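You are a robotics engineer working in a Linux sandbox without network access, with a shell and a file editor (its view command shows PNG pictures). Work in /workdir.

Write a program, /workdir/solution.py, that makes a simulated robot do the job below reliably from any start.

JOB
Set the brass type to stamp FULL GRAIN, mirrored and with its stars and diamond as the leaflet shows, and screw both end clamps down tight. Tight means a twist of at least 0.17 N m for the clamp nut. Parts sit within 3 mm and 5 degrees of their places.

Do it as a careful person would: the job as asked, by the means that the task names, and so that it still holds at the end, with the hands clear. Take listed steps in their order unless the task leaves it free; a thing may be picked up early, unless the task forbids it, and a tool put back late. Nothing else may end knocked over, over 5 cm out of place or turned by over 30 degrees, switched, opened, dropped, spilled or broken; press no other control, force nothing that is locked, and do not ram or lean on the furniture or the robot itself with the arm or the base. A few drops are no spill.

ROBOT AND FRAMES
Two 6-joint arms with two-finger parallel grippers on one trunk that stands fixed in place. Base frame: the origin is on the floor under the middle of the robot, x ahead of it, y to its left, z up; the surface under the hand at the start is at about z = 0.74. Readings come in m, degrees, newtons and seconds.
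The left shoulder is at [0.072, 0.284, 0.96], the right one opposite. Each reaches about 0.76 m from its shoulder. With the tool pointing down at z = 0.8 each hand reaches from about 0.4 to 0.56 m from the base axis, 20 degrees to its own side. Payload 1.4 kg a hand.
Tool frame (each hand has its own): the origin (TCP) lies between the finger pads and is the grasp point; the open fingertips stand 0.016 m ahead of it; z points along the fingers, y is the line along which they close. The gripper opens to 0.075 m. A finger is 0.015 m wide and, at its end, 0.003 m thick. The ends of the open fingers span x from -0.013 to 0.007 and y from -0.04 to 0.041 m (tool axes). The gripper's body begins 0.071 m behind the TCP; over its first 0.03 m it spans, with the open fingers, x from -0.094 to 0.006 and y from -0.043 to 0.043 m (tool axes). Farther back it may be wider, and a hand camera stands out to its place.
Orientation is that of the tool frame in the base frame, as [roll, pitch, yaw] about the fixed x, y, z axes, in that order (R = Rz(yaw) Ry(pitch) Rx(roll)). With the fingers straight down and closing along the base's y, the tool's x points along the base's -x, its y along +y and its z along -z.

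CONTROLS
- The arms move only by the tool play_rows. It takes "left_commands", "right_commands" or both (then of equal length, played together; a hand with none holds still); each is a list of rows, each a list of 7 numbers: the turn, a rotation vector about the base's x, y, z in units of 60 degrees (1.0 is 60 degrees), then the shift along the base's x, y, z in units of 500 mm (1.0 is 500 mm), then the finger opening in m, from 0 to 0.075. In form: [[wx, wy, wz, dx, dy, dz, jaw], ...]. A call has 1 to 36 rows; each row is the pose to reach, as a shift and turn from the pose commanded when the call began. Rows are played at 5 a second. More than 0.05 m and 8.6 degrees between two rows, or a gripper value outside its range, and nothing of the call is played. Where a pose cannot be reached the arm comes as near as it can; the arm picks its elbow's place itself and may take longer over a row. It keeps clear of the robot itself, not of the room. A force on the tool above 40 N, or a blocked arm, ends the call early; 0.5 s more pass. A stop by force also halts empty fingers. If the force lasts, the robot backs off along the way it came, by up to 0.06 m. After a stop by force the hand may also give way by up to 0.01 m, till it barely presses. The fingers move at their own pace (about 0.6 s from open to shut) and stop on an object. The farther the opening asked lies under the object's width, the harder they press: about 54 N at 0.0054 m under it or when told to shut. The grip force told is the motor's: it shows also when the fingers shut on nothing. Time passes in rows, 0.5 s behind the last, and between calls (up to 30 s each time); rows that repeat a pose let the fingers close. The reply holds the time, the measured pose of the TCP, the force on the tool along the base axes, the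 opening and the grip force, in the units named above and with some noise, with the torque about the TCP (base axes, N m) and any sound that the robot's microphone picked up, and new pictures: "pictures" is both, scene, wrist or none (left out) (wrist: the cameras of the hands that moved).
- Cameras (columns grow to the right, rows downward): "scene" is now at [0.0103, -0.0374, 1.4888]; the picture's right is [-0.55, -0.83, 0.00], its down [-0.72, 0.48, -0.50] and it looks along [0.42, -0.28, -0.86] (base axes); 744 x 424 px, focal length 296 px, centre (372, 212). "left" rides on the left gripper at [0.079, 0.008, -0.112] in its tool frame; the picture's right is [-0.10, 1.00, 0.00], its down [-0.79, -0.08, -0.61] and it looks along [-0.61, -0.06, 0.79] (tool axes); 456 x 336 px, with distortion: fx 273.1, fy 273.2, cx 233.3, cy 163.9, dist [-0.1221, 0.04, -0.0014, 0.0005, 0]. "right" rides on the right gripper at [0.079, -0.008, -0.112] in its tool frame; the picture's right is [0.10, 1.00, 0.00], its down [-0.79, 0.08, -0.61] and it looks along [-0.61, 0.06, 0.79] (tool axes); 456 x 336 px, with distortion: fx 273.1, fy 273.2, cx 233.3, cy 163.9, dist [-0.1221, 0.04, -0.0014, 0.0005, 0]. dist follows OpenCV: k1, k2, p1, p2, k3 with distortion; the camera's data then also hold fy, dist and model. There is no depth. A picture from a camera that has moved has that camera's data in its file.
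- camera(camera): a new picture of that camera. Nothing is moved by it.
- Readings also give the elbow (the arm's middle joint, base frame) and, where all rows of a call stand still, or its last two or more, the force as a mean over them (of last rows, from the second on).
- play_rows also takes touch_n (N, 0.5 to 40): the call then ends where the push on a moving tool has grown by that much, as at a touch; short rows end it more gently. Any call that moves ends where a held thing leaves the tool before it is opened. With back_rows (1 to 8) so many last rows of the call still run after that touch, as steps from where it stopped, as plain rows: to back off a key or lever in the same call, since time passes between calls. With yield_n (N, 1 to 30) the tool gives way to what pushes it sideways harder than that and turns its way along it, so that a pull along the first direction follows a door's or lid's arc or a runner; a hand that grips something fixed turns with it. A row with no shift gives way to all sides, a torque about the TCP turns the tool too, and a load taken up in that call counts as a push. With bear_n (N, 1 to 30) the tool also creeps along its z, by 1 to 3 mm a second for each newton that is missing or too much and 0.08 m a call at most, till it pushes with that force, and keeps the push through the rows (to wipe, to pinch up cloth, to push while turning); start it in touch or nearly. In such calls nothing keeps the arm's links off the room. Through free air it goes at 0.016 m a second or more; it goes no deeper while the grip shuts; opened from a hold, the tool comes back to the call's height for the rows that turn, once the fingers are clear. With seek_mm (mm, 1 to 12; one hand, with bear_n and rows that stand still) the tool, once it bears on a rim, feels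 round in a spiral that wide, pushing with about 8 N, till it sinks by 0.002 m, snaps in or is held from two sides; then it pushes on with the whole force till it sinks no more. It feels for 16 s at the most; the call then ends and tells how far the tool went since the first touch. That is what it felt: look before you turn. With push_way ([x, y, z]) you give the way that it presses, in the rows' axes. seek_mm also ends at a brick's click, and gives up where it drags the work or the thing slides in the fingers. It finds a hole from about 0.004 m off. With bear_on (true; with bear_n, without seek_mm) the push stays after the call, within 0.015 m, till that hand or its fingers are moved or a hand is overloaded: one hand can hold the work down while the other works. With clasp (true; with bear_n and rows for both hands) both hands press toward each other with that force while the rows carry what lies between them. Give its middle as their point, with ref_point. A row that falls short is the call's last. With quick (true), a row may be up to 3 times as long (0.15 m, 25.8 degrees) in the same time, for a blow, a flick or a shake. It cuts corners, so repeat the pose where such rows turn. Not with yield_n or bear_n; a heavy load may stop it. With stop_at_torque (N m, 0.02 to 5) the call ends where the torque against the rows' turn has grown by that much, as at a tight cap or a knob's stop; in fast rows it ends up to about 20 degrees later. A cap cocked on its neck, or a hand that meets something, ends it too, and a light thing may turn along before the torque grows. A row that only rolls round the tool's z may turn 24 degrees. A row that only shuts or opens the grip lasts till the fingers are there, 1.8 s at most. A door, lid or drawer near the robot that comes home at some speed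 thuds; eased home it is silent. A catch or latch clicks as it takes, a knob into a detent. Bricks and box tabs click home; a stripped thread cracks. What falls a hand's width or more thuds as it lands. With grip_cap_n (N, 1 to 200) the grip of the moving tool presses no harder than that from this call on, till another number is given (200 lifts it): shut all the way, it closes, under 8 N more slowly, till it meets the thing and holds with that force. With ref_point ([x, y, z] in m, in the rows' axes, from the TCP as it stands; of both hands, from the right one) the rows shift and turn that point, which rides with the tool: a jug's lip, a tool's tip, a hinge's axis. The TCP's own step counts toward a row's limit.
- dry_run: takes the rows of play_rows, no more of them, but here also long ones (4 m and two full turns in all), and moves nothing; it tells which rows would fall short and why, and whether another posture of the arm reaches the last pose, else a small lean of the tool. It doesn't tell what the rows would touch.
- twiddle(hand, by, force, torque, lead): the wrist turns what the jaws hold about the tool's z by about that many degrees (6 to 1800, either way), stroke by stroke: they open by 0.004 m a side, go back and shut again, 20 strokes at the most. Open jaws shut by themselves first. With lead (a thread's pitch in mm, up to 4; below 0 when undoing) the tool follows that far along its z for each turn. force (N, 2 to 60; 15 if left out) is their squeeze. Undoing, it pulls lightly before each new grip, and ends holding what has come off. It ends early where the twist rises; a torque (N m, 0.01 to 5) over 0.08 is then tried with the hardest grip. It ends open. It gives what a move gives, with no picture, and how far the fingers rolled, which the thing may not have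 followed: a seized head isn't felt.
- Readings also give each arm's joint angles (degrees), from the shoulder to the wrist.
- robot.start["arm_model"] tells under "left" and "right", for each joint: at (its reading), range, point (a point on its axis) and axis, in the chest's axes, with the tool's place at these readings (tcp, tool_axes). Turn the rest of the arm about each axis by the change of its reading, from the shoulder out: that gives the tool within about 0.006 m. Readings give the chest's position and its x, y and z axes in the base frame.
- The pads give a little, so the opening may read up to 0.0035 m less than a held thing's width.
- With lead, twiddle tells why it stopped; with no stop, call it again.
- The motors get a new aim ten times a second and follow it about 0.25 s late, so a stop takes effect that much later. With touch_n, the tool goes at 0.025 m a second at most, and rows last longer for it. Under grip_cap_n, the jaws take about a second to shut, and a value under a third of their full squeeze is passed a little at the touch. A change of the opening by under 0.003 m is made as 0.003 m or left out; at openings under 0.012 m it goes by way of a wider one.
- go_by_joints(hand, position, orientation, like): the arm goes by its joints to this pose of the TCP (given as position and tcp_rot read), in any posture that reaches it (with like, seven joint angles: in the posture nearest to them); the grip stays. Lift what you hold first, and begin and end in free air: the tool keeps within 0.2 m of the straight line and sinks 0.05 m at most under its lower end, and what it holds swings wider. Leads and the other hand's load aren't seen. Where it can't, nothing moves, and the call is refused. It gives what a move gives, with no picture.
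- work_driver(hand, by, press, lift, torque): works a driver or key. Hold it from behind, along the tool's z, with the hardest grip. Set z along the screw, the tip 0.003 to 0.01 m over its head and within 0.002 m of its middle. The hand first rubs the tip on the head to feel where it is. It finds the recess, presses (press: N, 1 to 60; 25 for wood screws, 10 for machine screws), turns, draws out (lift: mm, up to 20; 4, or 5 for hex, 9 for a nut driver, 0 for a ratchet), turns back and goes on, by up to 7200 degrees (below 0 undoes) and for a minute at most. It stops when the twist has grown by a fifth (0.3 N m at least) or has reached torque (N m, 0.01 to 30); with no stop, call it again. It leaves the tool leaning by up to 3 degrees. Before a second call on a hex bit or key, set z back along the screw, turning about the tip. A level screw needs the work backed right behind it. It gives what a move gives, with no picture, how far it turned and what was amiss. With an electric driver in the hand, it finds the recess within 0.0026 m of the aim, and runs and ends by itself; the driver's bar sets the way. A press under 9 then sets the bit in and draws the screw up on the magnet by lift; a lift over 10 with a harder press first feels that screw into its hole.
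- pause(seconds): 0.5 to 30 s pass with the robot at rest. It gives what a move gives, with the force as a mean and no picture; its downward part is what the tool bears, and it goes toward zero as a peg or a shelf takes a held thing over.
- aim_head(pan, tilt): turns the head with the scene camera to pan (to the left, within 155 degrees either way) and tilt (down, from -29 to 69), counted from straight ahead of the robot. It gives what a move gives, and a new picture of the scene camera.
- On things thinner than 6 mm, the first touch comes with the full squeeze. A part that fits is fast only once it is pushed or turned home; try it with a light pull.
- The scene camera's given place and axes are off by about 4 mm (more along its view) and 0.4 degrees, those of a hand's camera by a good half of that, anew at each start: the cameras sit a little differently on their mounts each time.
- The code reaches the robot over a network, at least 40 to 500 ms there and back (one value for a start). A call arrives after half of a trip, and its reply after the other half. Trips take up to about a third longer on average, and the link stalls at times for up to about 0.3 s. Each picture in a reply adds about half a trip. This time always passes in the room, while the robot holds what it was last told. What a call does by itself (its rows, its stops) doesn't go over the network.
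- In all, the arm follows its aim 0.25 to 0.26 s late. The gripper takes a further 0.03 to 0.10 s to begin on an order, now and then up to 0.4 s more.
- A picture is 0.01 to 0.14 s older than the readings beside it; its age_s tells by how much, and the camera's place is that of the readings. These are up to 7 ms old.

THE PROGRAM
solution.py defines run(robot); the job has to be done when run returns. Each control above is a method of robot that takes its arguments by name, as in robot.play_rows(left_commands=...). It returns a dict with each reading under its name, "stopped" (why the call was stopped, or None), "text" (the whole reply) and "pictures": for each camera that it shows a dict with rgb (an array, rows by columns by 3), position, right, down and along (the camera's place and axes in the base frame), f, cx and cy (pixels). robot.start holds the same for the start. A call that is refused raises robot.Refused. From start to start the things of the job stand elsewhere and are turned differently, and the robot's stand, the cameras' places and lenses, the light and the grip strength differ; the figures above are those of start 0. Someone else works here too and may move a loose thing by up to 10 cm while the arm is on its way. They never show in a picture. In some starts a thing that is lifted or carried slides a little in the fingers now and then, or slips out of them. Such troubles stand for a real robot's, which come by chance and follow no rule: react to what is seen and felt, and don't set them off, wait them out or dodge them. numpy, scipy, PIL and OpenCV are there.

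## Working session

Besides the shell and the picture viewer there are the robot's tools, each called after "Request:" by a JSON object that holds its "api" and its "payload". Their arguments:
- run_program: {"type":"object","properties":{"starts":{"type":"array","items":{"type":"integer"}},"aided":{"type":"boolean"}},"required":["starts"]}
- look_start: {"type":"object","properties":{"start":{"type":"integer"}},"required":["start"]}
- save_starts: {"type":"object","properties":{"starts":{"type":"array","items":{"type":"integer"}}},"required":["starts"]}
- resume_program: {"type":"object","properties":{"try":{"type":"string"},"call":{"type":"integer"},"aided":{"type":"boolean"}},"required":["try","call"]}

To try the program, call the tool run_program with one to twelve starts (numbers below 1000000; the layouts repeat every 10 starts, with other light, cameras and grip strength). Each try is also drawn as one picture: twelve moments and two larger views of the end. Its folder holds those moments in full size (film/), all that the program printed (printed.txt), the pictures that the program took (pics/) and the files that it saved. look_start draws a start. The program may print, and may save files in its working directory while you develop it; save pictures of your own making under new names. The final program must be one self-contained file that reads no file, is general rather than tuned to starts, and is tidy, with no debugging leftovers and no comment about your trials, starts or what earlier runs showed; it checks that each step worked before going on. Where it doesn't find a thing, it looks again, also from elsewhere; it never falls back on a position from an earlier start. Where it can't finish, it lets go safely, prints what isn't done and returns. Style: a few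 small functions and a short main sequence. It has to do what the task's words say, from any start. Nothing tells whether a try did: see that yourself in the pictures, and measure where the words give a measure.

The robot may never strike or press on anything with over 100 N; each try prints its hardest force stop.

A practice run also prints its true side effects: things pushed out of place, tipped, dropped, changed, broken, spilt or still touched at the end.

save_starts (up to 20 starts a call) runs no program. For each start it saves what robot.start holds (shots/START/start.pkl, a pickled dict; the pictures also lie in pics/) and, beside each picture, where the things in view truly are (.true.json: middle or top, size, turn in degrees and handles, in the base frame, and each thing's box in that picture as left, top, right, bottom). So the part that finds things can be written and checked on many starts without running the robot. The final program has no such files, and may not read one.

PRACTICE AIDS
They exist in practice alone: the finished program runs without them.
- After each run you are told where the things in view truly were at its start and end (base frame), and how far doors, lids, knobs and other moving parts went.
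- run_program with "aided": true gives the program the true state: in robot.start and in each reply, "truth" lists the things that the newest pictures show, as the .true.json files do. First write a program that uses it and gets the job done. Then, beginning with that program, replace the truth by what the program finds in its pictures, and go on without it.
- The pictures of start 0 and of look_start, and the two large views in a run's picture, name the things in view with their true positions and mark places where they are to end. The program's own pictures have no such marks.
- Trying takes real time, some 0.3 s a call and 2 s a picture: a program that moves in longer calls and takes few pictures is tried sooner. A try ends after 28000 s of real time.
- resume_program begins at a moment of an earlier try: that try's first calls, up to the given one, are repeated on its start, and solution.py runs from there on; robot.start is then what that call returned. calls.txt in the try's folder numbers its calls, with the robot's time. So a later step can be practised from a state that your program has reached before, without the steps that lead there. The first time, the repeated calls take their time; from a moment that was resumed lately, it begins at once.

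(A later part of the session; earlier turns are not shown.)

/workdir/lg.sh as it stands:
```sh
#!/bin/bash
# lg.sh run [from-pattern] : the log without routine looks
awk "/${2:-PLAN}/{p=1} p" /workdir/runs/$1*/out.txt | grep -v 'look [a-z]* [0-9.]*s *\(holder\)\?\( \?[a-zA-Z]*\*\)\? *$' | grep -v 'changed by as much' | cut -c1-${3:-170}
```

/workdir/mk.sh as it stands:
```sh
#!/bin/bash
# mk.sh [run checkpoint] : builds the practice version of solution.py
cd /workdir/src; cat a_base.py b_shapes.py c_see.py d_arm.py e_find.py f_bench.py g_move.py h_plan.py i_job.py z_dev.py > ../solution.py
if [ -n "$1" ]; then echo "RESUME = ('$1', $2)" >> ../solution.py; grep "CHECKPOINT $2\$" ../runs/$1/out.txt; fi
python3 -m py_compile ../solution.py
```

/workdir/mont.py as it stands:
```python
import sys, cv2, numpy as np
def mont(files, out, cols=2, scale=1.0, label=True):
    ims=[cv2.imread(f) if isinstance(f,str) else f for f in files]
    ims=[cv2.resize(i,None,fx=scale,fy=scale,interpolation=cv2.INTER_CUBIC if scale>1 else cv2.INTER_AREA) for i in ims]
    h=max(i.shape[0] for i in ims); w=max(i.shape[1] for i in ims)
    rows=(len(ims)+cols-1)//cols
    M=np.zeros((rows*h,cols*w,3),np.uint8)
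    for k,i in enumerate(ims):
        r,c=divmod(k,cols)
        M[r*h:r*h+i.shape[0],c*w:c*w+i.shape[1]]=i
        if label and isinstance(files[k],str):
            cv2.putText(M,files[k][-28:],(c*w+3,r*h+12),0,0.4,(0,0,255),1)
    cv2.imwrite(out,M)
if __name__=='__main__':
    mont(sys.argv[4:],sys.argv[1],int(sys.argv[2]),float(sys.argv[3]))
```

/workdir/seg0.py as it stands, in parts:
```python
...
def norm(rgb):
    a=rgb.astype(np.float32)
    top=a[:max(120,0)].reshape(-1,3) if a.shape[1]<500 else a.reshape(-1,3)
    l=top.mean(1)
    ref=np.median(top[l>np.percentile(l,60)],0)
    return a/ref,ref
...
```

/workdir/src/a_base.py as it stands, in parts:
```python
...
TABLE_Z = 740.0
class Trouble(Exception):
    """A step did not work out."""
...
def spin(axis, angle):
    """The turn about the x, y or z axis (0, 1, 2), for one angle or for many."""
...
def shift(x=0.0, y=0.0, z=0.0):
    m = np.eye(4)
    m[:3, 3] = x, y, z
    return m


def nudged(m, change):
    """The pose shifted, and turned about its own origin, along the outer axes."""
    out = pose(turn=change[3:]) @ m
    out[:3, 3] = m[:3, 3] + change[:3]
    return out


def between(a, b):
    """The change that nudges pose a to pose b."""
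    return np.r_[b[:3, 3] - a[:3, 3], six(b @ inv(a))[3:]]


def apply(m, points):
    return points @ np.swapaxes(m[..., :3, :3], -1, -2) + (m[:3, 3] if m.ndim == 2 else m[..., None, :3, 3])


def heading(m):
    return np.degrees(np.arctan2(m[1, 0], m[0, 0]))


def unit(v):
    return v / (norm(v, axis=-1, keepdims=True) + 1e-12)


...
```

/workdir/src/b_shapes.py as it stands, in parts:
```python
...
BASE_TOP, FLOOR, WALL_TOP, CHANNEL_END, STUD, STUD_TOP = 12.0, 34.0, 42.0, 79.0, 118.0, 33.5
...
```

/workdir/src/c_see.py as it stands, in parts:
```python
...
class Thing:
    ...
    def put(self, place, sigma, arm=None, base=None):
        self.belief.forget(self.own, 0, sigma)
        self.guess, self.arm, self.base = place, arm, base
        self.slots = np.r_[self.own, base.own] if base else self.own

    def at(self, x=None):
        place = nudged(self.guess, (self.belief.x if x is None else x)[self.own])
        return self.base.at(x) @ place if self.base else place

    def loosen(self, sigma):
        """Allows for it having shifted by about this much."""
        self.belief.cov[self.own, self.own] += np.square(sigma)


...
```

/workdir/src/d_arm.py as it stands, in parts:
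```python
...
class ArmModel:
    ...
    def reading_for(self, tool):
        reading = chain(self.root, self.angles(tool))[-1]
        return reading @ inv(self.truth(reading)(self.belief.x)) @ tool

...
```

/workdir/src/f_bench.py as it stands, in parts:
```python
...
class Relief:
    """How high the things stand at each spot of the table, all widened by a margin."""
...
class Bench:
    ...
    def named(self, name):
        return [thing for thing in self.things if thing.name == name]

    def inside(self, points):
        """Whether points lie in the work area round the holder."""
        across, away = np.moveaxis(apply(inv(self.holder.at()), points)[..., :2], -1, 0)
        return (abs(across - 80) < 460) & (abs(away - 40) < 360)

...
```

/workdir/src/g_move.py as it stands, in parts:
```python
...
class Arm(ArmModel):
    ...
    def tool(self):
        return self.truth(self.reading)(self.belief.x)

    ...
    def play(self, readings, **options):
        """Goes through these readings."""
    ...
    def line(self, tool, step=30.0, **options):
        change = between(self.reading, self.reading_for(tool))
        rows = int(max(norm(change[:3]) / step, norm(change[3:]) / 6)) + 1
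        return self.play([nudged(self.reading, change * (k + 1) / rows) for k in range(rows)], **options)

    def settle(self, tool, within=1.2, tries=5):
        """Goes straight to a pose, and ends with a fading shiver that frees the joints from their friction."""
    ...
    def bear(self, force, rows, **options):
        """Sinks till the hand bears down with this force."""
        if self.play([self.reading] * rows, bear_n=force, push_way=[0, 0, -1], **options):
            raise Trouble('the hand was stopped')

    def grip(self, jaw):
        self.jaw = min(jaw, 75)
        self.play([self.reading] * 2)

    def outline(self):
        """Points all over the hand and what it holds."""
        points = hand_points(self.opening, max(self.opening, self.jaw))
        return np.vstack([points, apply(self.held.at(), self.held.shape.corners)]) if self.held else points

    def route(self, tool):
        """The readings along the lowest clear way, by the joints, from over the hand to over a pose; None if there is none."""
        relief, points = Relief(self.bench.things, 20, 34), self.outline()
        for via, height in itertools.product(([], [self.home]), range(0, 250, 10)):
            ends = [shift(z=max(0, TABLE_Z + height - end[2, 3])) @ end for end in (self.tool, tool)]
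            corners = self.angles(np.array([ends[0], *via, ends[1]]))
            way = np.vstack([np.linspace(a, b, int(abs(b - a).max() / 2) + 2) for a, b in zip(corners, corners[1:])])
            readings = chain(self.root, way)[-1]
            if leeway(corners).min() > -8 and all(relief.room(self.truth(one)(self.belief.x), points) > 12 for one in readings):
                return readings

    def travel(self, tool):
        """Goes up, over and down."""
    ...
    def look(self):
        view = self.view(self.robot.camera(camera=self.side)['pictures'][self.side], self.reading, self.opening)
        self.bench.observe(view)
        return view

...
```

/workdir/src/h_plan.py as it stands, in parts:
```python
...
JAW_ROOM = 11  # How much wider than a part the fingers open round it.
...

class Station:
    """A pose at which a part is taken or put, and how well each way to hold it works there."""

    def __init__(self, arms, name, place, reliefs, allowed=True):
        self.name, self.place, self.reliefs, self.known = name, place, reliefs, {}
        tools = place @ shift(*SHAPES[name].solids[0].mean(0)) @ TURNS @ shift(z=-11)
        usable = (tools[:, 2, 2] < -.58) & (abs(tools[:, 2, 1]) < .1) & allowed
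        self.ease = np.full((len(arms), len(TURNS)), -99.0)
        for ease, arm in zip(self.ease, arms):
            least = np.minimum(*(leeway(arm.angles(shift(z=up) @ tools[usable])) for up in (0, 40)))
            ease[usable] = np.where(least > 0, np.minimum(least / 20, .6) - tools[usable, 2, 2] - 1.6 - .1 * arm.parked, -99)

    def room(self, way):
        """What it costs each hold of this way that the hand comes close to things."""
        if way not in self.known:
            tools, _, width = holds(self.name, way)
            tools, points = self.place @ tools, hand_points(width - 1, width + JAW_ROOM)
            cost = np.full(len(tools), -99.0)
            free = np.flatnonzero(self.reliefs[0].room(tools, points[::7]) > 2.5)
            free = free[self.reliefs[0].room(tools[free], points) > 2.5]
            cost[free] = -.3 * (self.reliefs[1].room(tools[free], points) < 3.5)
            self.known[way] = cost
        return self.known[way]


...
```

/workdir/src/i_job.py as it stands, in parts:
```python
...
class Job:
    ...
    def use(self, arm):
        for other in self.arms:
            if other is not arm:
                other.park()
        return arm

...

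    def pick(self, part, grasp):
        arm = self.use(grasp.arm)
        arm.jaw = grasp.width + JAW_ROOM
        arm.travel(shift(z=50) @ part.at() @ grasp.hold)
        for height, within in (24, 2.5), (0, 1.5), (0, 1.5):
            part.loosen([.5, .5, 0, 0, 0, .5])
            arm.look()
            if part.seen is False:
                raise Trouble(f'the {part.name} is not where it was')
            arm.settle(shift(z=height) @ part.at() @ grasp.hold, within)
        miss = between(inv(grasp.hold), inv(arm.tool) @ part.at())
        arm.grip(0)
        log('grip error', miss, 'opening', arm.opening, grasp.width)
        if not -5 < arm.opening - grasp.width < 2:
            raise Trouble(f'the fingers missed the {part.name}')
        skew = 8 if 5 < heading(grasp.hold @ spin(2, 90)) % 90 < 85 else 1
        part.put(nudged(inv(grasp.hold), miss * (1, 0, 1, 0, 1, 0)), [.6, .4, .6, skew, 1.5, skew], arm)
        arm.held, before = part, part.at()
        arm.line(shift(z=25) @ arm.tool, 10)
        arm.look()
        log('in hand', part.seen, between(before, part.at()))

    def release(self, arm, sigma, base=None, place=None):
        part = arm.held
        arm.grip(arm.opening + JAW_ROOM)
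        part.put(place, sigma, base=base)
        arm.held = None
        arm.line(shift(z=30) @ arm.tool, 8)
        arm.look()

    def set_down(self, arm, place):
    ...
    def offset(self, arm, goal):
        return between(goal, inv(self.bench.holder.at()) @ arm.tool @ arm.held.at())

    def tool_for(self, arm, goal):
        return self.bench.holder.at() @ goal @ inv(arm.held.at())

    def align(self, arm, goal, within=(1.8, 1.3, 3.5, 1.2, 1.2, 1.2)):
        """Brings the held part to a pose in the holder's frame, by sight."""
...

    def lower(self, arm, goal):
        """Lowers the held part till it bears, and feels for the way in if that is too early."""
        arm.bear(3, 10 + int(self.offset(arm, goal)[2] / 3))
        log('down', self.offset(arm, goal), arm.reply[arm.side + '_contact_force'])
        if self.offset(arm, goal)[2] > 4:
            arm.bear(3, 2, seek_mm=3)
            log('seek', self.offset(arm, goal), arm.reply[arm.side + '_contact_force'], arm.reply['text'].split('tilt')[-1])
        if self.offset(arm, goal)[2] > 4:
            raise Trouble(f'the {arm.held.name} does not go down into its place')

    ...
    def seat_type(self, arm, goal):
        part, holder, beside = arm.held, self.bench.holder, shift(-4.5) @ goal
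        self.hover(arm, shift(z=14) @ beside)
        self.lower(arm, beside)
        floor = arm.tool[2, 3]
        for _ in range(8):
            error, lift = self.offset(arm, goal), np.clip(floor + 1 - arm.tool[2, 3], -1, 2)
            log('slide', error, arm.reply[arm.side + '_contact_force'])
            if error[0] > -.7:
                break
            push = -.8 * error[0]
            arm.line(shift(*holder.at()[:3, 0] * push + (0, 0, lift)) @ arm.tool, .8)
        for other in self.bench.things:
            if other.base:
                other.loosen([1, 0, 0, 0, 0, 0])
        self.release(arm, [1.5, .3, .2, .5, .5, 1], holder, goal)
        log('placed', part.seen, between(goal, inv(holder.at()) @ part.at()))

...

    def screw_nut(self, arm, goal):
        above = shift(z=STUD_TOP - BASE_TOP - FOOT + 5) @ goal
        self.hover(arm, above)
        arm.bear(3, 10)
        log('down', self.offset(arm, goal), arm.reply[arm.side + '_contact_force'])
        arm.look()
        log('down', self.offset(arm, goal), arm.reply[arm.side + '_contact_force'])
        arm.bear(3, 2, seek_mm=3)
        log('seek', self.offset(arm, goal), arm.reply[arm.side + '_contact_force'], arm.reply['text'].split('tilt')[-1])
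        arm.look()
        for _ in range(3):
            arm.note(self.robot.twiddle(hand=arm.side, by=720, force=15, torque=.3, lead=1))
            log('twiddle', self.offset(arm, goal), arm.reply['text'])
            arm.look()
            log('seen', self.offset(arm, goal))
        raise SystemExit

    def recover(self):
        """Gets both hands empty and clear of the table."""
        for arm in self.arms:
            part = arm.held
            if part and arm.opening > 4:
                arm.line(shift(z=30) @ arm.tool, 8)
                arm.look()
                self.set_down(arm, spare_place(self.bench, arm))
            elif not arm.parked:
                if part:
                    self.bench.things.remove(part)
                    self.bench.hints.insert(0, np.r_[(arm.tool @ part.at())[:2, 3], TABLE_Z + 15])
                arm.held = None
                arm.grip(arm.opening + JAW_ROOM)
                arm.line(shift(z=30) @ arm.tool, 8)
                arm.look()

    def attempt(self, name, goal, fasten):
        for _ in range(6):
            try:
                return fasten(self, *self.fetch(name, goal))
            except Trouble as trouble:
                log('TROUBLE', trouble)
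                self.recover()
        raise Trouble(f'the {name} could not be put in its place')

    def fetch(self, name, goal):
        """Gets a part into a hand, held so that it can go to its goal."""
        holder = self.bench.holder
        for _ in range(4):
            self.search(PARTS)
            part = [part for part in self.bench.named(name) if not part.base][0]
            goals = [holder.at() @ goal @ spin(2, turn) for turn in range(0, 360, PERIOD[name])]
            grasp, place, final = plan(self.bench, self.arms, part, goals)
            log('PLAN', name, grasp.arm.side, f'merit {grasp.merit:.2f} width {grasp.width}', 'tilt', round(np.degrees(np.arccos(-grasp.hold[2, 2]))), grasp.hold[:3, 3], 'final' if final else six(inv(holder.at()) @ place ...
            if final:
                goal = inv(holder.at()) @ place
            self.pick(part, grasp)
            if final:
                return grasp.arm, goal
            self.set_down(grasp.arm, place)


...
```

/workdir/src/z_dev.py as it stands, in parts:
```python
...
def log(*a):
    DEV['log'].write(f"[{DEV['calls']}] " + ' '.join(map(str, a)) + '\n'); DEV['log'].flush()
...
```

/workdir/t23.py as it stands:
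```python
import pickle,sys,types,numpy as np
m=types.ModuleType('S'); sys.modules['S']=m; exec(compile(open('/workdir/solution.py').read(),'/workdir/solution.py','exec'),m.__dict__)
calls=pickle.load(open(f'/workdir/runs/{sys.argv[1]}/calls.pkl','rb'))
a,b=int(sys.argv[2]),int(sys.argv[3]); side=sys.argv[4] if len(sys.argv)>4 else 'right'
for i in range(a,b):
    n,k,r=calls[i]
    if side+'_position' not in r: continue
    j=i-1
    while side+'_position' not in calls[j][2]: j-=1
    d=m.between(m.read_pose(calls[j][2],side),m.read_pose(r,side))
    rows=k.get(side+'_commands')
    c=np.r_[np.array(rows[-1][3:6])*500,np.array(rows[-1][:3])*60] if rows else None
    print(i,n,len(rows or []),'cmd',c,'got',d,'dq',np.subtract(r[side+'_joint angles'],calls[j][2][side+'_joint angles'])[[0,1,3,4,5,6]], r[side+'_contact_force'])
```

```bash
cd /workdir && ./lg.sh 027 | grep -v 'slide\|align' | cut -c1-150| head -120
```

```text
[378] PLAN R right merit 0.29 width 24 tilt 40 [ 2.93  5.07 20.75] [  25.   -100.     -0.56    0.03    0.02 -179.79]
[388] grip error [ 0.75 -0.57  0.87  0.18 -0.08  0.18] opening 15.0 24
[388] TROUBLE the fingers missed the R
[391] PLAN R right merit 0.87 width 16 tilt 40 [-0.   -1.63 21.15] [  25.   -100.     -0.57    0.04    0.01 -134.79]
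[404] grip error [-0.1   0.47 -0.07 -0.06  0.01 -0.28] opening 14.8 16
[406] in hand True [-0.73  0.16 -0.84  0.04 -2.64 -0.9 ]
[412] set down [ 3.25  3.38  0.39  0.9  -0.76 -0.25]
[415] PLAN R right merit 0.66 width 20 tilt 20 [-2.47  0.   30.17] final
[424] grip error [-0.88  0.69 -0.01 -0.06 -0.26  0.04] opening 18.9 20
[426] in hand True [0.03 0.06 0.13 0.02 0.19 0.06]
[432] down [ 0.44 -0.33 -1.7  -0.35 -0.21  0.34] [3.0, 2.0, 5.7]
[439] placed True [-0.46  0.37  0.04  0.03 -0.36  0.69]
[439] CHECKPOINT 8
[439] PLAN A right merit 0.75 width 20 tilt 24 [-0.19  0.   29.89] final
[446] look right 0.5s holder L?(0.6,-1.0,-0) star?(0.7,-2.8,-1) L?(0.5,-0.7,-2)
[447] grip error [ 0.71  0.14  0.22 -0.16  0.09 -0.07] opening 18.9 20
[449] in hand True [0.28 0.07 0.05 0.   0.47 0.08]
[459] down [-0.06 -0.49 -1.14 -0.24 -0.28 -0.13] [0.4, 0.8, 3.0]
[466] placed True [-0.53  0.08 -0.01 -0.04 -0.34 -0.32]
[466] CHECKPOINT 9
[466] PLAN I left merit -0.15 width 20 tilt 32 [10.02 -0.   28.56] final
[476] grip error [ 0.98 -0.67 -0.19  0.01  0.11  0.04] opening 18.9 20
[478] in hand True [-0.69 -0.07 -0.79  0.    3.6   0.07]
[484] look left 0.7s holder I* nut?(-0.8,-0.4,-1)
[488] look left 0.5s holder I* nut?(-0.8,-0.4,-1)
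[490] look left 0.5s holder I* nut?(-0.8,-0.4,-1)
[492] look left 0.6s holder I* nut?(-0.8,-0.4,-1)
[496] look left 1.2s holder? board? F?(0.1,4.0,-1) star?(0.8,1.2,-1) I* U?(1.0,2.9,-1) nut?(-0.8,-0.4,-1) clamp?(1.4,-0.8,-0) nut?(0.7,-0.2,4)
[498] down [-16.36  -3.43  10.8   -0.14   5.41   0.05] [0.1, 0.9, 4.9]
[499]   STOPPED play_rows stopped in row 2 (left hand): it sank and bears again, or is held from two sides; the commanded pose is now the measured one
[499] TROUBLE the hand was stopped
[507] set down [-0.93  0.27 -0.24 -0.54 -0.09 -0.27]
[510] PLAN I left merit 0.03 width 20 tilt 24 [ 9.25 -0.   28.97] final
[513] look left 0.6s holder L?(0.9,3.1,-0) F?(0.3,3.1,-1) U?(1.3,3.4,-1)
[518] grip error [ 1.34  0.36  0.47 -0.25  0.24 -0.07] opening 18.9 20
[520] in hand True [ 0.1  -0.12 -0.11 -0.04  3.04 -0.01]
[523] look left 0.5s holder I* A?(0.7,-9.2,173)
[525] look left 0.7s holder I*? nut?(-0.6,-0.5,-1)
[527] look left 0.6s holder I*?
[529] look left 0.7s holder I*?
[530] down [-0.58  1.07 14.57  0.02 -0.26  0.16] [-1.2, 1.0, 3.5]
[531]   STOPPED play_rows stopped in row 2 (left hand): it sank and bears again, or is held from two sides; the commanded pose is now the measured one
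[531] TROUBLE the hand was stopped
[536] look left 0.5s holder star?(1.1,0.8,-1) I*
[538] set down [-1.96  0.77 -0.67  0.14  0.25 -0.  ]
[541] PLAN I left merit 0.03 width 20 tilt 24 [ 9.25 -0.   28.97] final
[544] look left 0.5s holder L?(1.1,2.6,-0)
[549] grip error [ 0.17 -0.09  0.59 -0.09 -0.18 -0.14] opening 18.9 20
[551] in hand True [-0.22 -0.01 -0.32  0.06  0.39 -0.09]
[554] look left 0.5s holder I* A?(0.9,-4.3,-170)
[556] look left 0.7s holder I* nut?(-0.3,-0.5,-1)
[563] down [-0.31 -0.68 13.55 -0.19 -0.29  0.33] [-2.8, 2.3, 3.5]
[564]   STOPPED play_rows stopped in row 2 (left hand): it sank and bears again, or is held from two sides; the commanded pose is now the measured one
[564] TROUBLE the hand was stopped
[571] set down [ 0.2  -2.69  0.1  -0.07 -0.04 -0.27]
[574] PLAN I left merit 0.08 width 20 tilt 12 [ 7.2  -0.   30.08] final
[577] look left 0.4s holder L?(1.1,2.0,-0)
[579] look left 0.4s holder L?(1.0,2.4,-2)
[583] grip error [ 0.3   0.23 -0.25  0.02 -0.    0.15] opening 18.9 20
[585] in hand True [-0.01  0.01  0.11 -0.2   0.53  0.19]
[592] down [ 0.37  0.02 13.3   0.06 -0.16  0.25] [-1.6, 1.7, 4.3]
[593]   STOPPED play_rows stopped in row 2 (left hand): it sank and bears again, or is held from two sides; the commanded pose is now the measured one
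[593] TROUBLE the hand was stopped
[595] look left 0.7s holder board? I*
[601] set down [-1.58 -0.41 -1.11  0.04  0.08 -0.32]
[604] PLAN I left merit 0.13 width 20 tilt 8 [-5.82  0.   30.53] final
[614] grip error [ 1.23  0.52 -0.01  0.17  0.26  0.39] opening 18.9 20
[616] in hand True [-0.06 -0.03  0.11 -0.07  0.84  0.1 ]
[622] down [-1.68 -0.35 -0.98 -0.35  0.05 -0.55] [-0.4, 0.6, 0.9]
[630] look left 0.7s holder board? A?(0.8,1.5,-7)
[630] placed True [-3.33  0.11  0.02  0.19 -0.24  0.75]
[630] CHECKPOINT 10
[630] PLAN N right merit 0.08 width 20 tilt 28 [-2.91  0.   28.62] final
[640] grip error [-0.52  1.06  0.54 -0.03 -0.   -0.24] opening 18.9 20
[642] in hand True [ 0.41  0.13 -0.26 -0.04 -0.05  0.35]
[645] look right 0.6s holder N* A?(0.8,1.5,-7)
[647] look right 0.6s holder N* A?(0.8,1.5,157)
[649] look right 0.7s holder N* A?(0.8,1.5,178)
[651] look right 0.6s holder N* A?(0.8,1.5,176)
[652] down [ 0.08 -0.12  0.81  0.25  1.04  0.3 ] [-5.5, -4.7, 0.2]
[659] look right 0.6s holder A?(0.9,1.4,178)
[659] placed True [-2.51  0.21  0.06 -0.05 -0.02  0.41]
[659] CHECKPOINT 11
[659] PLAN star right merit 0.19 width 20 tilt 48 [-3.27  5.66 20.57] [  25.   -100.     -0.38   -0.11   -0.03  120.07]
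[670] grip error [ 0.75 -0.58 -1.03 -0.21  0.26 -0.25] opening 11.6 20
[670] TROUBLE the fingers missed the star
[673] look right 0.2s star?(-0.0,-2.1,-29)
[673] PLAN star right merit 0.19 width 20 tilt 48 [-3.27  5.66 20.57] [  25.   -100.     -0.38   -0.11   -0.03  120.07]
[694] grip error [ -1.58 -15.47  14.89  -2.3   -0.38  -2.23] opening 0.0 20
[694] TROUBLE the fingers missed the star
[697] look right 0.2s star?(7.4,-20.9,-0)
[697] PLAN star right merit 0.31 width 12 tilt 48 [ 0.    0.96 22.28] [  25.   -100.     -0.37   -0.12   -0.01  135.07]
[697] TROUBLE there is no clear way
[700] look right 1.1s star?(7.4,-20.9,-0)
[700] PLAN star right merit 0.31 width 12 tilt 48 [ 0.    0.96 22.28] [  25.   -100.     -0.37   -0.12   -0.01  135.07]
[700] TROUBLE there is no clear way
[703] look right 0.9s star?(7.4,-20.9,-0)
[703] PLAN star right merit 0.31 width 12 tilt 48 [ 0.    0.96 22.28] [  25.   -100.     -0.37   -0.12   -0.01  135.07]
[703] TROUBLE there is no clear way
[706] PLAN star right merit 0.31 width 12 tilt 48 [ 0.    0.96 22.28] [  25.   -100.     -0.37   -0.12   -0.01  135.07]
[706] TROUBLE there is no clear way
[709] Traceback (most recent call last):
  File "solution.py", line 1396, in run
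    try: _run(rec)
         ~~~~^^^^^
  File "solution.py", line 1314, in run
    job.attempt(name, goal, fasten)
    ~~~~~~~~~~~^^^^^^^^^^^^^^^^^^^^
  File "solution.py", line 1276, in attempt
    raise Trouble(f'the {name} could not be put in its place')
<run_path>.Trouble: the star could not be put in its place
```

```bash
cd /workdir && R=runs/027_start5; ./lg.sh 027 'CHECKPOINT 9' | head -22;  python3 mont.py v/a.png 2 0.8 $R/o0466.jpg $R/o0482.jpg $R/o0488.jpg $R/o0492.jpg $R/o0494.jpg $R/o0496.jpg; ls $R/o04[89]*; python3 t23.py 027_start5 481 500 left | cut -c1-220
```

```text
[466] CHECKPOINT 9
[466] PLAN I left merit -0.15 width 20 tilt 32 [10.02 -0.   28.56] final
[476] grip error [ 0.98 -0.67 -0.19  0.01  0.11  0.04] opening 18.9 20
[478] in hand True [-0.69 -0.07 -0.79  0.    3.6   0.07]
[484] look left 0.7s holder I* nut?(-0.8,-0.4,-1)
[484] align [ 3.01  0.52  7.49 -0.18 -1.67 -0.27]
[486] align [ 3.47  0.49  7.14 -0.06 -1.62 -0.06]
[488] look left 0.5s holder I* nut?(-0.8,-0.4,-1)
[488] align [ 3.88  0.49  7.08  0.27 -1.71  0.19]
[490] look left 0.5s holder I* nut?(-0.8,-0.4,-1)
[490] align [ 4.31  0.56  7.13  0.29 -1.49  0.19]
[492] look left 0.6s holder I* nut?(-0.8,-0.4,-1)
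[492] align [ 5.24  0.9   6.91 -0.03 -1.75 -0.02]
[494] align [ 6.08  0.94  6.91  0.19 -1.69  0.12]
[496] look left 1.2s holder? board? F?(0.1,4.0,-1) star?(0.8,1.2,-1) I* U?(1.0,2.9,-1) nut?(-0.8,-0.4,-1) clamp?(1.4,-0.8,-0) nut?(0.7,-0.2,4)
[496] align [ 5.28 -0.33  2.47 -0.19 -1.36  0.01]
[498] down [-16.36  -3.43  10.8   -0.14   5.41   0.05] [0.1, 0.9, 4.9]
[499]   STOPPED play_rows stopped in row 2 (left hand): it sank and bears again, or is held from two sides; the commanded pose is now the measured one
[499] TROUBLE the hand was stopped
[507] set down [-0.93  0.27 -0.24 -0.54 -0.09 -0.27]
[510] PLAN I left merit 0.03 width 20 tilt 24 [ 9.25 -0.   28.97] final
[513] look left 0.6s holder L?(0.9,3.1,-0) F?(0.3,3.1,-1) U?(1.3,3.4,-1)
runs/027_start5/o0482.jpg
runs/027_start5/o0484.jpg
runs/027_start5/o0486.jpg
runs/027_start5/o0488.jpg
runs/027_start5/o0490.jpg
runs/027_start5/o0492.jpg
runs/027_start5/o0494.jpg
runs/027_start5/o0496.jpgTraceback (most recent call last):
  File "/workdir/t23.py", line 6, in <module>
    n,k,r=calls[i]
          ~~~~~^^^
IndexError: list index out of range
```

View /workdir/v/a.png

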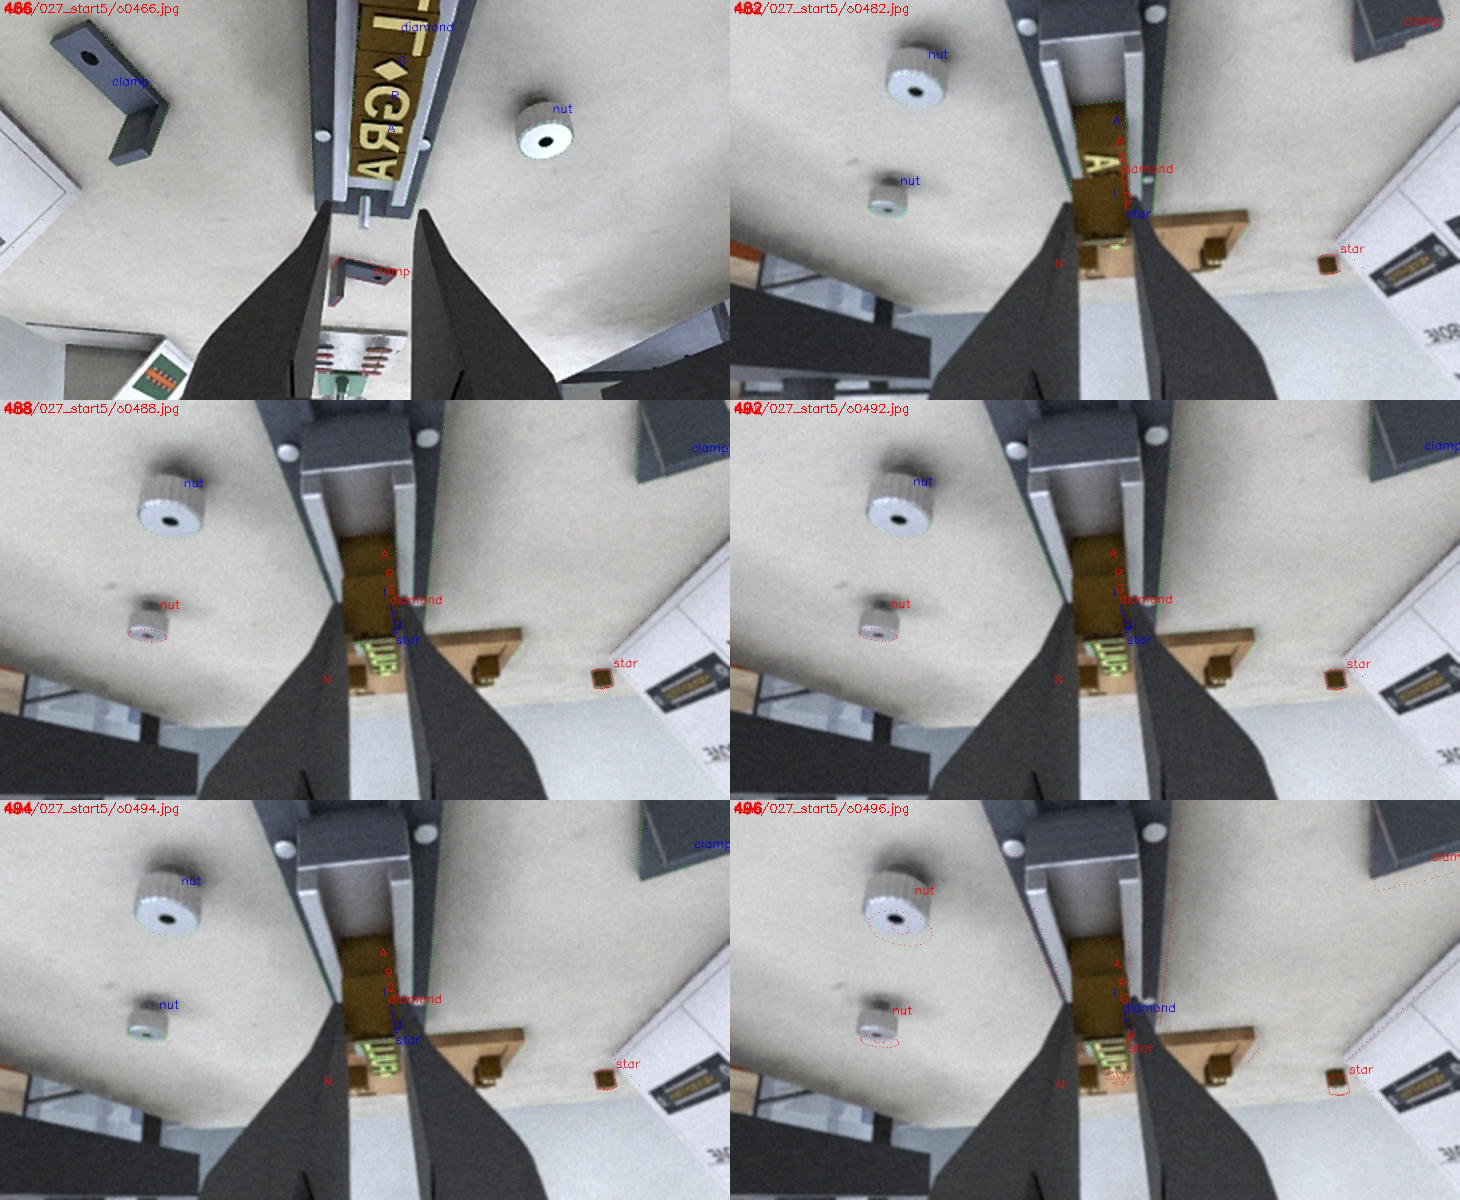

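```bash
cd /workdir && R=runs/027_start5; ls $R/o06[6-9]*;  python3 mont.py v/a.png 2 0.8 $(ls $R/o06[6-9]* | head -6)
```

```text
runs/027_start5/o0662.jpg
runs/027_start5/o0665.jpg
runs/027_start5/o0669.jpg
runs/027_start5/o0673.jpg
runs/027_start5/o0676.jpg
runs/027_start5/o0682.jpg
runs/027_start5/o0688.jpg
runs/027_start5/o0697.jpg
```

View /workdir/v/a.png

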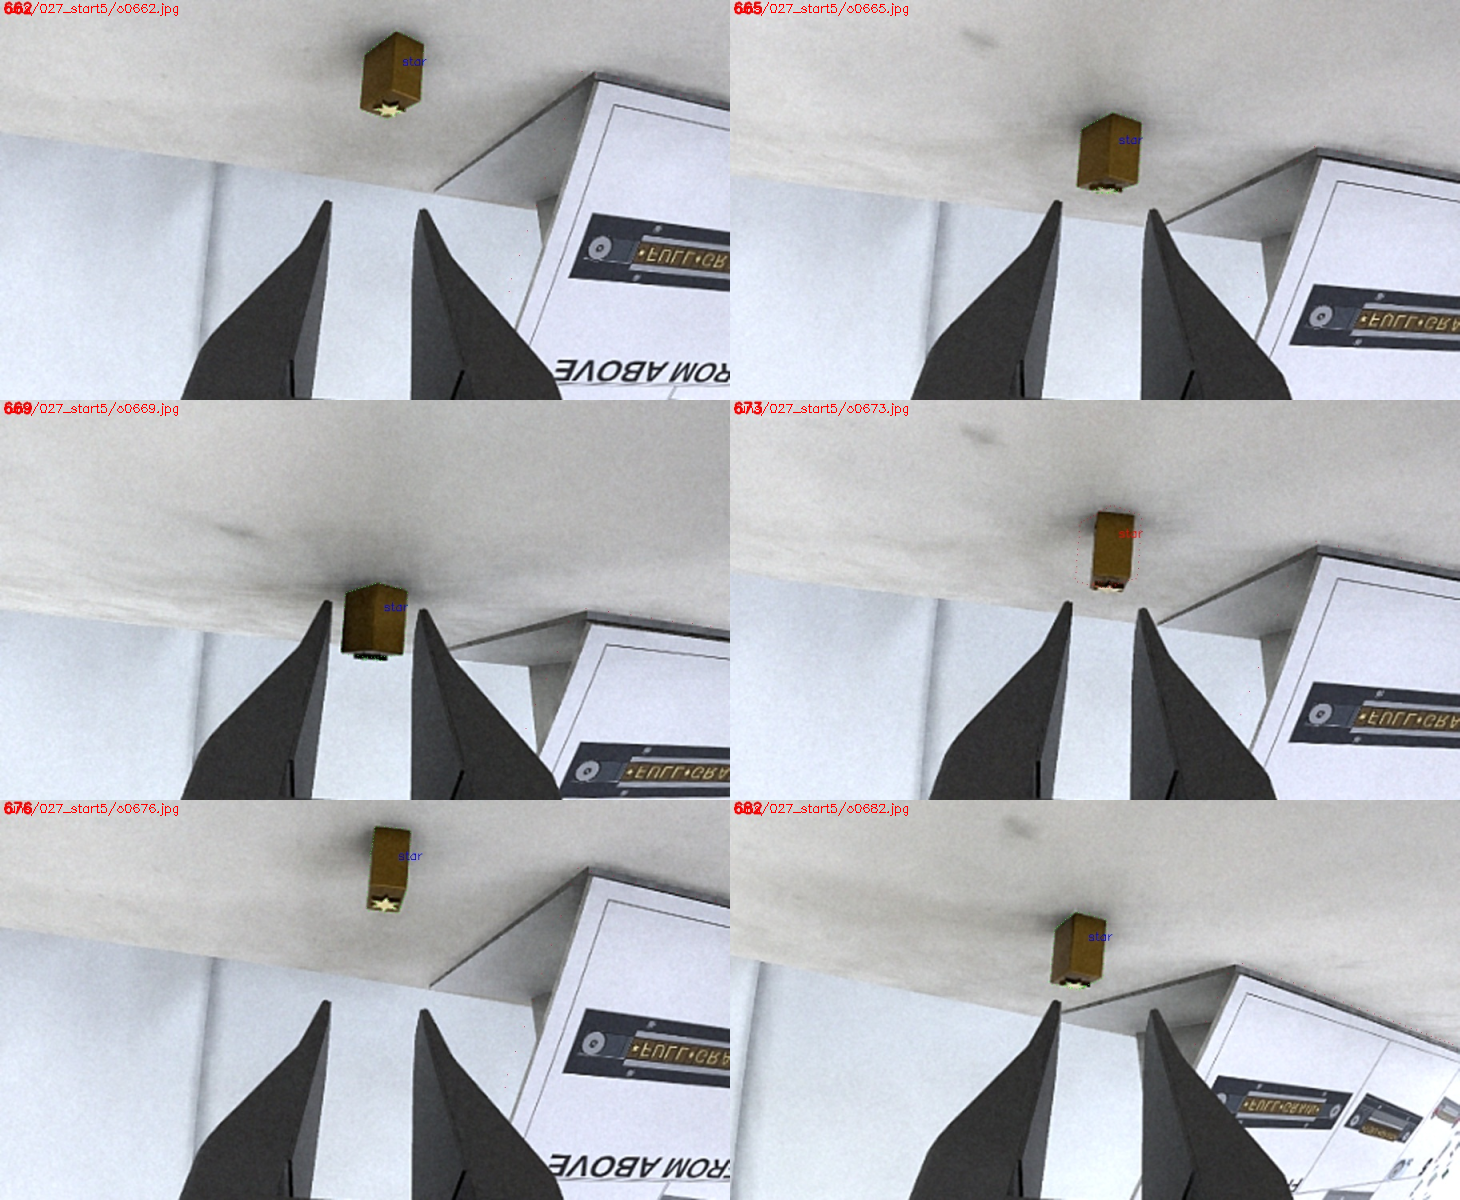

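```bash
cd /workdir && python3 - <<'E'
p='src/i_job.py'; s=open(p).read()
a=s.index("    def pick(self"); b=s.index("    def release(self")
s=s[:a]+'''    def pick(self, part, grasp):
        """Takes a part, and tells by how much the jaws have turned it."""
        arm, name, expected = self.use(grasp.arm), part.name, part.at()
        arm.jaw = grasp.width + JAW_ROOM
        arm.travel(shift(z=50) @ expected @ grasp.hold)
        for height, within in (26, 2.5), (0, 1.5), (0, 1.5):
            part.loosen([.5, .5, 0, 0, 0, .5])
            arm.look()
            if part.seen is False or part.seen is None and height > 0:
                self.bench.lose(part)
            if part not in self.bench.named(name) or norm(between(expected, part.at())) > 10:
                raise Trouble(f'the {name} is not where it was')
            arm.settle(shift(z=height) @ part.at() @ grasp.hold, within)
        miss = between(inv(grasp.hold), inv(arm.tool) @ part.at())
        arm.grip(0)
        turn = turn_in_jaws(part.shape, grasp, arm.opening)
        log('grip error', miss, 'opening', arm.opening, grasp.width, turn)
        if turn is None:
            self.bench.lose(part)
            raise Trouble(f'the fingers missed the {name}')
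        skew = 8 if 5 < heading(grasp.hold @ spin(2, 90)) % 90 < 85 else 1
        part.put(nudged(inv(grasp.hold), miss * (1, 0, 1, 0, 1, 0)) @ turn, [.6, .4, .6, skew, 1.5, skew], arm)
        arm.held, before = part, part.at()
        arm.line(shift(z=25) @ arm.tool, 10)
        arm.look()
        log('in hand', part.seen, between(before, part.at()))
        return turn

'''+s[b:]
a=s.index("    def lower(self"); b=s.index("    def screw_nut(self")
s=s[:a]+'''    def lower(self, arm, goal, height, entry):
        """Lowers the held part from a height over its goal till it bears; again if it stays on the entry."""
        aim = shift(z=height) @ goal
        for _ in range(4):
            self.align(arm, aim)
            arm.bear(3, 10 + height // 3)
            log('down', self.offset(arm, goal), arm.reply[arm.side + '_contact_force'])
            if self.offset(arm, goal)[2] < entry:
                return
            arm.look()
            aim = shift(*-.7 * self.offset(arm, goal)[:2]) @ aim
            arm.line(self.tool_for(arm, shift(z=height - self.offset(arm, goal)[2]) @ inv(self.bench.holder.at()) @ arm.tool @ arm.held.at()), 5)
        raise Trouble(f'the {arm.held.name} does not go down into its place')

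    def hover(self, arm, goal):
        arm.travel(self.tool_for(arm, shift(z=12) @ goal))
        arm.held.loosen([.3, .1, .3, .3, 1, .3])
        arm.look()
        arm.settle(self.tool_for(arm, shift(z=2) @ goal), tries=1)

    def seat_type(self, arm, goal):
        part, holder, beside = arm.held, self.bench.holder, shift(-5.5) @ goal
        self.hover(arm, shift(z=29) @ beside)
        self.lower(arm, beside, 29, 4)
        floor = arm.tool[2, 3]
        for _ in range(8):
            error, lift = self.offset(arm, goal), np.clip(floor + 1 - arm.tool[2, 3], -1, 2)
            log('slide', error, arm.reply[arm.side + '_contact_force'])
            if error[0] > -.3:
                break
            arm.line(shift(*holder.at()[:3, 0] * (.4 - .7 * error[0]) + (0, 0, lift)) @ arm.tool, .8)
        for other in self.bench.things:
            if other.base:
                other.loosen([1, 0, 0, 0, 0, 0])
        self.release(arm, [1.5, .3, .2, .5, .5, 1], holder, goal)
        log('placed', part.seen, between(goal, inv(holder.at()) @ part.at()))

    def seat_clamp(self, arm, goal):
        part, holder, above = arm.held, self.bench.holder, shift(z=STUD_TOP - BASE_TOP + 6) @ goal
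        self.hover(arm, above @ shift(8))
        self.align(arm, above @ shift(8))
        self.align(arm, above, (1, 1, 2.5, 1, 1, 1))
        arm.bear(3, 18)
        log('down', self.offset(arm, goal), arm.reply[arm.side + '_contact_force'])
        arm.look()
        log('down', self.offset(arm, goal))
        if self.offset(arm, goal)[2] > 10:
            arm.bear(3, 2, seek_mm=3)
            log('seek', self.offset(arm, goal), arm.reply[arm.side + '_contact_force'], arm.reply['text'].split('tilt')[-1])
            arm.look()
            log('down', self.offset(arm, goal))
        self.release(arm, [1, .5, .2, .3, .3, 1], holder, goal)
        log('placed', part.seen, between(goal, inv(holder.at()) @ part.at()))

'''+s[b:]
s=s.replace("""            self.pick(part, grasp)
            if final:
                return grasp.arm, goal
            self.set_down(grasp.arm, place)
""","""            turn = self.pick(part, grasp)
            if final:
                return grasp.arm, goal
            self.set_down(grasp.arm, place @ turn)
        raise Trouble(f'the {name} cannot be held the right way')
""")
s=s.replace("""                if part:
                    self.bench.things.remove(part)
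                    self.bench.hints.insert(0, np.r_[(arm.tool @ part.at())[:2, 3], TABLE_Z + 15])
""","""                if part:
                    self.bench.lose(part)
""")
s=s.replace("for _ in range(6):\n            try:","for _ in range(8):\n            try:")
open(p,'w').write(s)

p='src/f_bench.py'; s=open(p).read()
s=s.replace('''    def inside(self''','''    def lose(self, part):
        """Forgets a part, all but the spot where to look for it."""
        if part in self.things:
            self.things.remove(part)
        self.hints.insert(0, np.r_[(part.arm.tool @ part.at() if part.arm else part.at())[:2, 3], TABLE_Z + 15])

    def inside(self''')
open(p,'w').write(s)

p='src/h_plan.py'; s=open(p).read()
s=s.replace('''class Station:''','''def turn_in_jaws(shape, grasp, opening):
    """The least turn about its middle that makes a part as narrow as the jaws are now; None if none does."""
    middle = shift(*shape.solids[0].mean(0))
    for angle in sorted(range(-75, 76, 3), key=abs):
        turn = middle @ spin(2, angle) @ inv(middle)
        if -1 < np.ptp(apply(inv(grasp.hold) @ turn, shape.solids[0])[:, 1]) - opening < (3 if angle == 0 else 1.6):
            return turn


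class Station:''')
s=s.replace("for up in (0, 40)","for up in (0, 50)")
open(p,'w').write(s)

p='src/g_move.py'; s=open(p).read()
s=s.replace('''        if self.play([self.reading] * rows, bear_n=force, push_way=[0, 0, -1], **options):
            raise Trouble('the hand was stopped')
''','''        way = unit(between(self.reading, self.reading_for(shift(z=-10) @ self.tool))[:3])
        if self.play([self.reading] * rows, bear_n=force, push_way=way.tolist(), **options) and not options:
            raise Trouble('the hand was stopped')
''')
s=s.replace('''        relief, points = Relief(self.bench.things, 20, 34), self.outline()
        for via, height in itertools.product(([], [self.home]), range(0, 250, 10)):
''','''        reliefs, points = (Relief(self.bench.things, margin, 34) for margin in (20, 9, 2)), self.outline()
        for relief, via, height in itertools.product(reliefs, ([], [self.home]), range(0, 250, 10)):
''')
open(p,'w').write(s)
E
./mk.sh 027_start5 9
```

```text
[466] CHECKPOINT 9
```

```bash
cd /workdir && head -3 runs/027_start5/calls.txt | cut -c1-200; sed -n '465,468p' runs/027_start5/calls.txt | cut -c1-200; wc -l runs/027_start5/calls.txt
```

```text
1 2.1 s play_rows
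2 3.7 s play_rows
3 3.8 s camera
465 857.6 s play_rows
466 857.7 s camera
467 866.3 s play_rows
468 872.1 s play_rows
709 runs/027_start5/calls.txt
```

Request:
{"api": "resume_program", "payload": {"try": "027_start5", "call": 466, "aided": true}}

```text
start 5: the program ran to its end; ended at 1703 s after 287 calls; force stops 0; side effects: none; picture: runs/028_start5/film.png
truly, at the start (base frame, m): star type middle [0.73, -0.314, 0.752], turned 74.0 degrees; letter f type middle [0.618, -0.285, 0.752], turned -20.0 degrees; letter u type middle [0.27, -0.109, 0.752], turned 11.0 degrees; letter l type middle [0.354, -0.109, 0.752], turned 88.0 degrees; diamond type middle [0.389, -0.007, 0.752], turned 54.0 degrees; letter g type middle [0.547, 0.012, 0.752], turned -124.0 degrees; letter r type middle [0.619, 0.003, 0.752], turned 175.0 degrees; letter a type middle [0.4, -0.073, 0.752], turned -89.0 degrees; letter i type middle [0.364, -0.229, 0.752], turned 123.0 degrees; letter n type middle [0.374, -0.281, 0.752], turned 146.0 degrees; star type middle [0.623, -0.237, 0.752], turned 78.0 degrees; end clamp middle [0.463, 0.262, 0.757], turned 162.0 degrees; end clamp middle [0.591, 0.08, 0.757], turned -66.0 degrees; clamp nut middle [0.393, 0.079, 0.751], turned -24.0 degrees; clamp nut middle [0.318, -0.032, 0.751], turned 54.0 degrees; letter o type middle [0.438, -0.184, 0.761], turned -90.0 degrees
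truly, at the end (base frame, m): star type middle [0.47, 0.103, 0.786], turned -90.0 degrees; letter f type middle [0.47, -0.03, 0.786], turned -90.0 degrees; letter u type middle [0.47, -0.017, 0.786], turned -90.0 degrees; letter l type middle [0.47, 0.01, 0.786], turned -90.0 degrees; letter l type middle [0.47, -0.003, 0.786], turned -90.0 degrees; diamond type middle [0.47, 0.021, 0.786], turned 90.0 degrees; letter g type middle [0.47, 0.033, 0.786], turned -90.0 degrees; letter r type middle [0.47, 0.049, 0.786], turned -90.0 degrees; letter a type middle [0.47, 0.064, 0.786], turned -90.0 degrees; letter i type middle [0.47, 0.077, 0.786], turned 90.0 degrees; letter n type middle [0.47, 0.089, 0.786], turned -90.0 degrees; star type middle [0.47, -0.043, 0.786], turned 90.0 degrees; end clamp middle [0.47, 0.135, 0.769], turned 89.0 degrees; end clamp middle [0.469, -0.075, 0.769], turned -90.0 degrees; clamp nut middle [0.393, 0.079, 0.751], turned -24.0 degrees; clamp nut middle [0.47, -0.088, 0.772], turned 23.0 degrees
```

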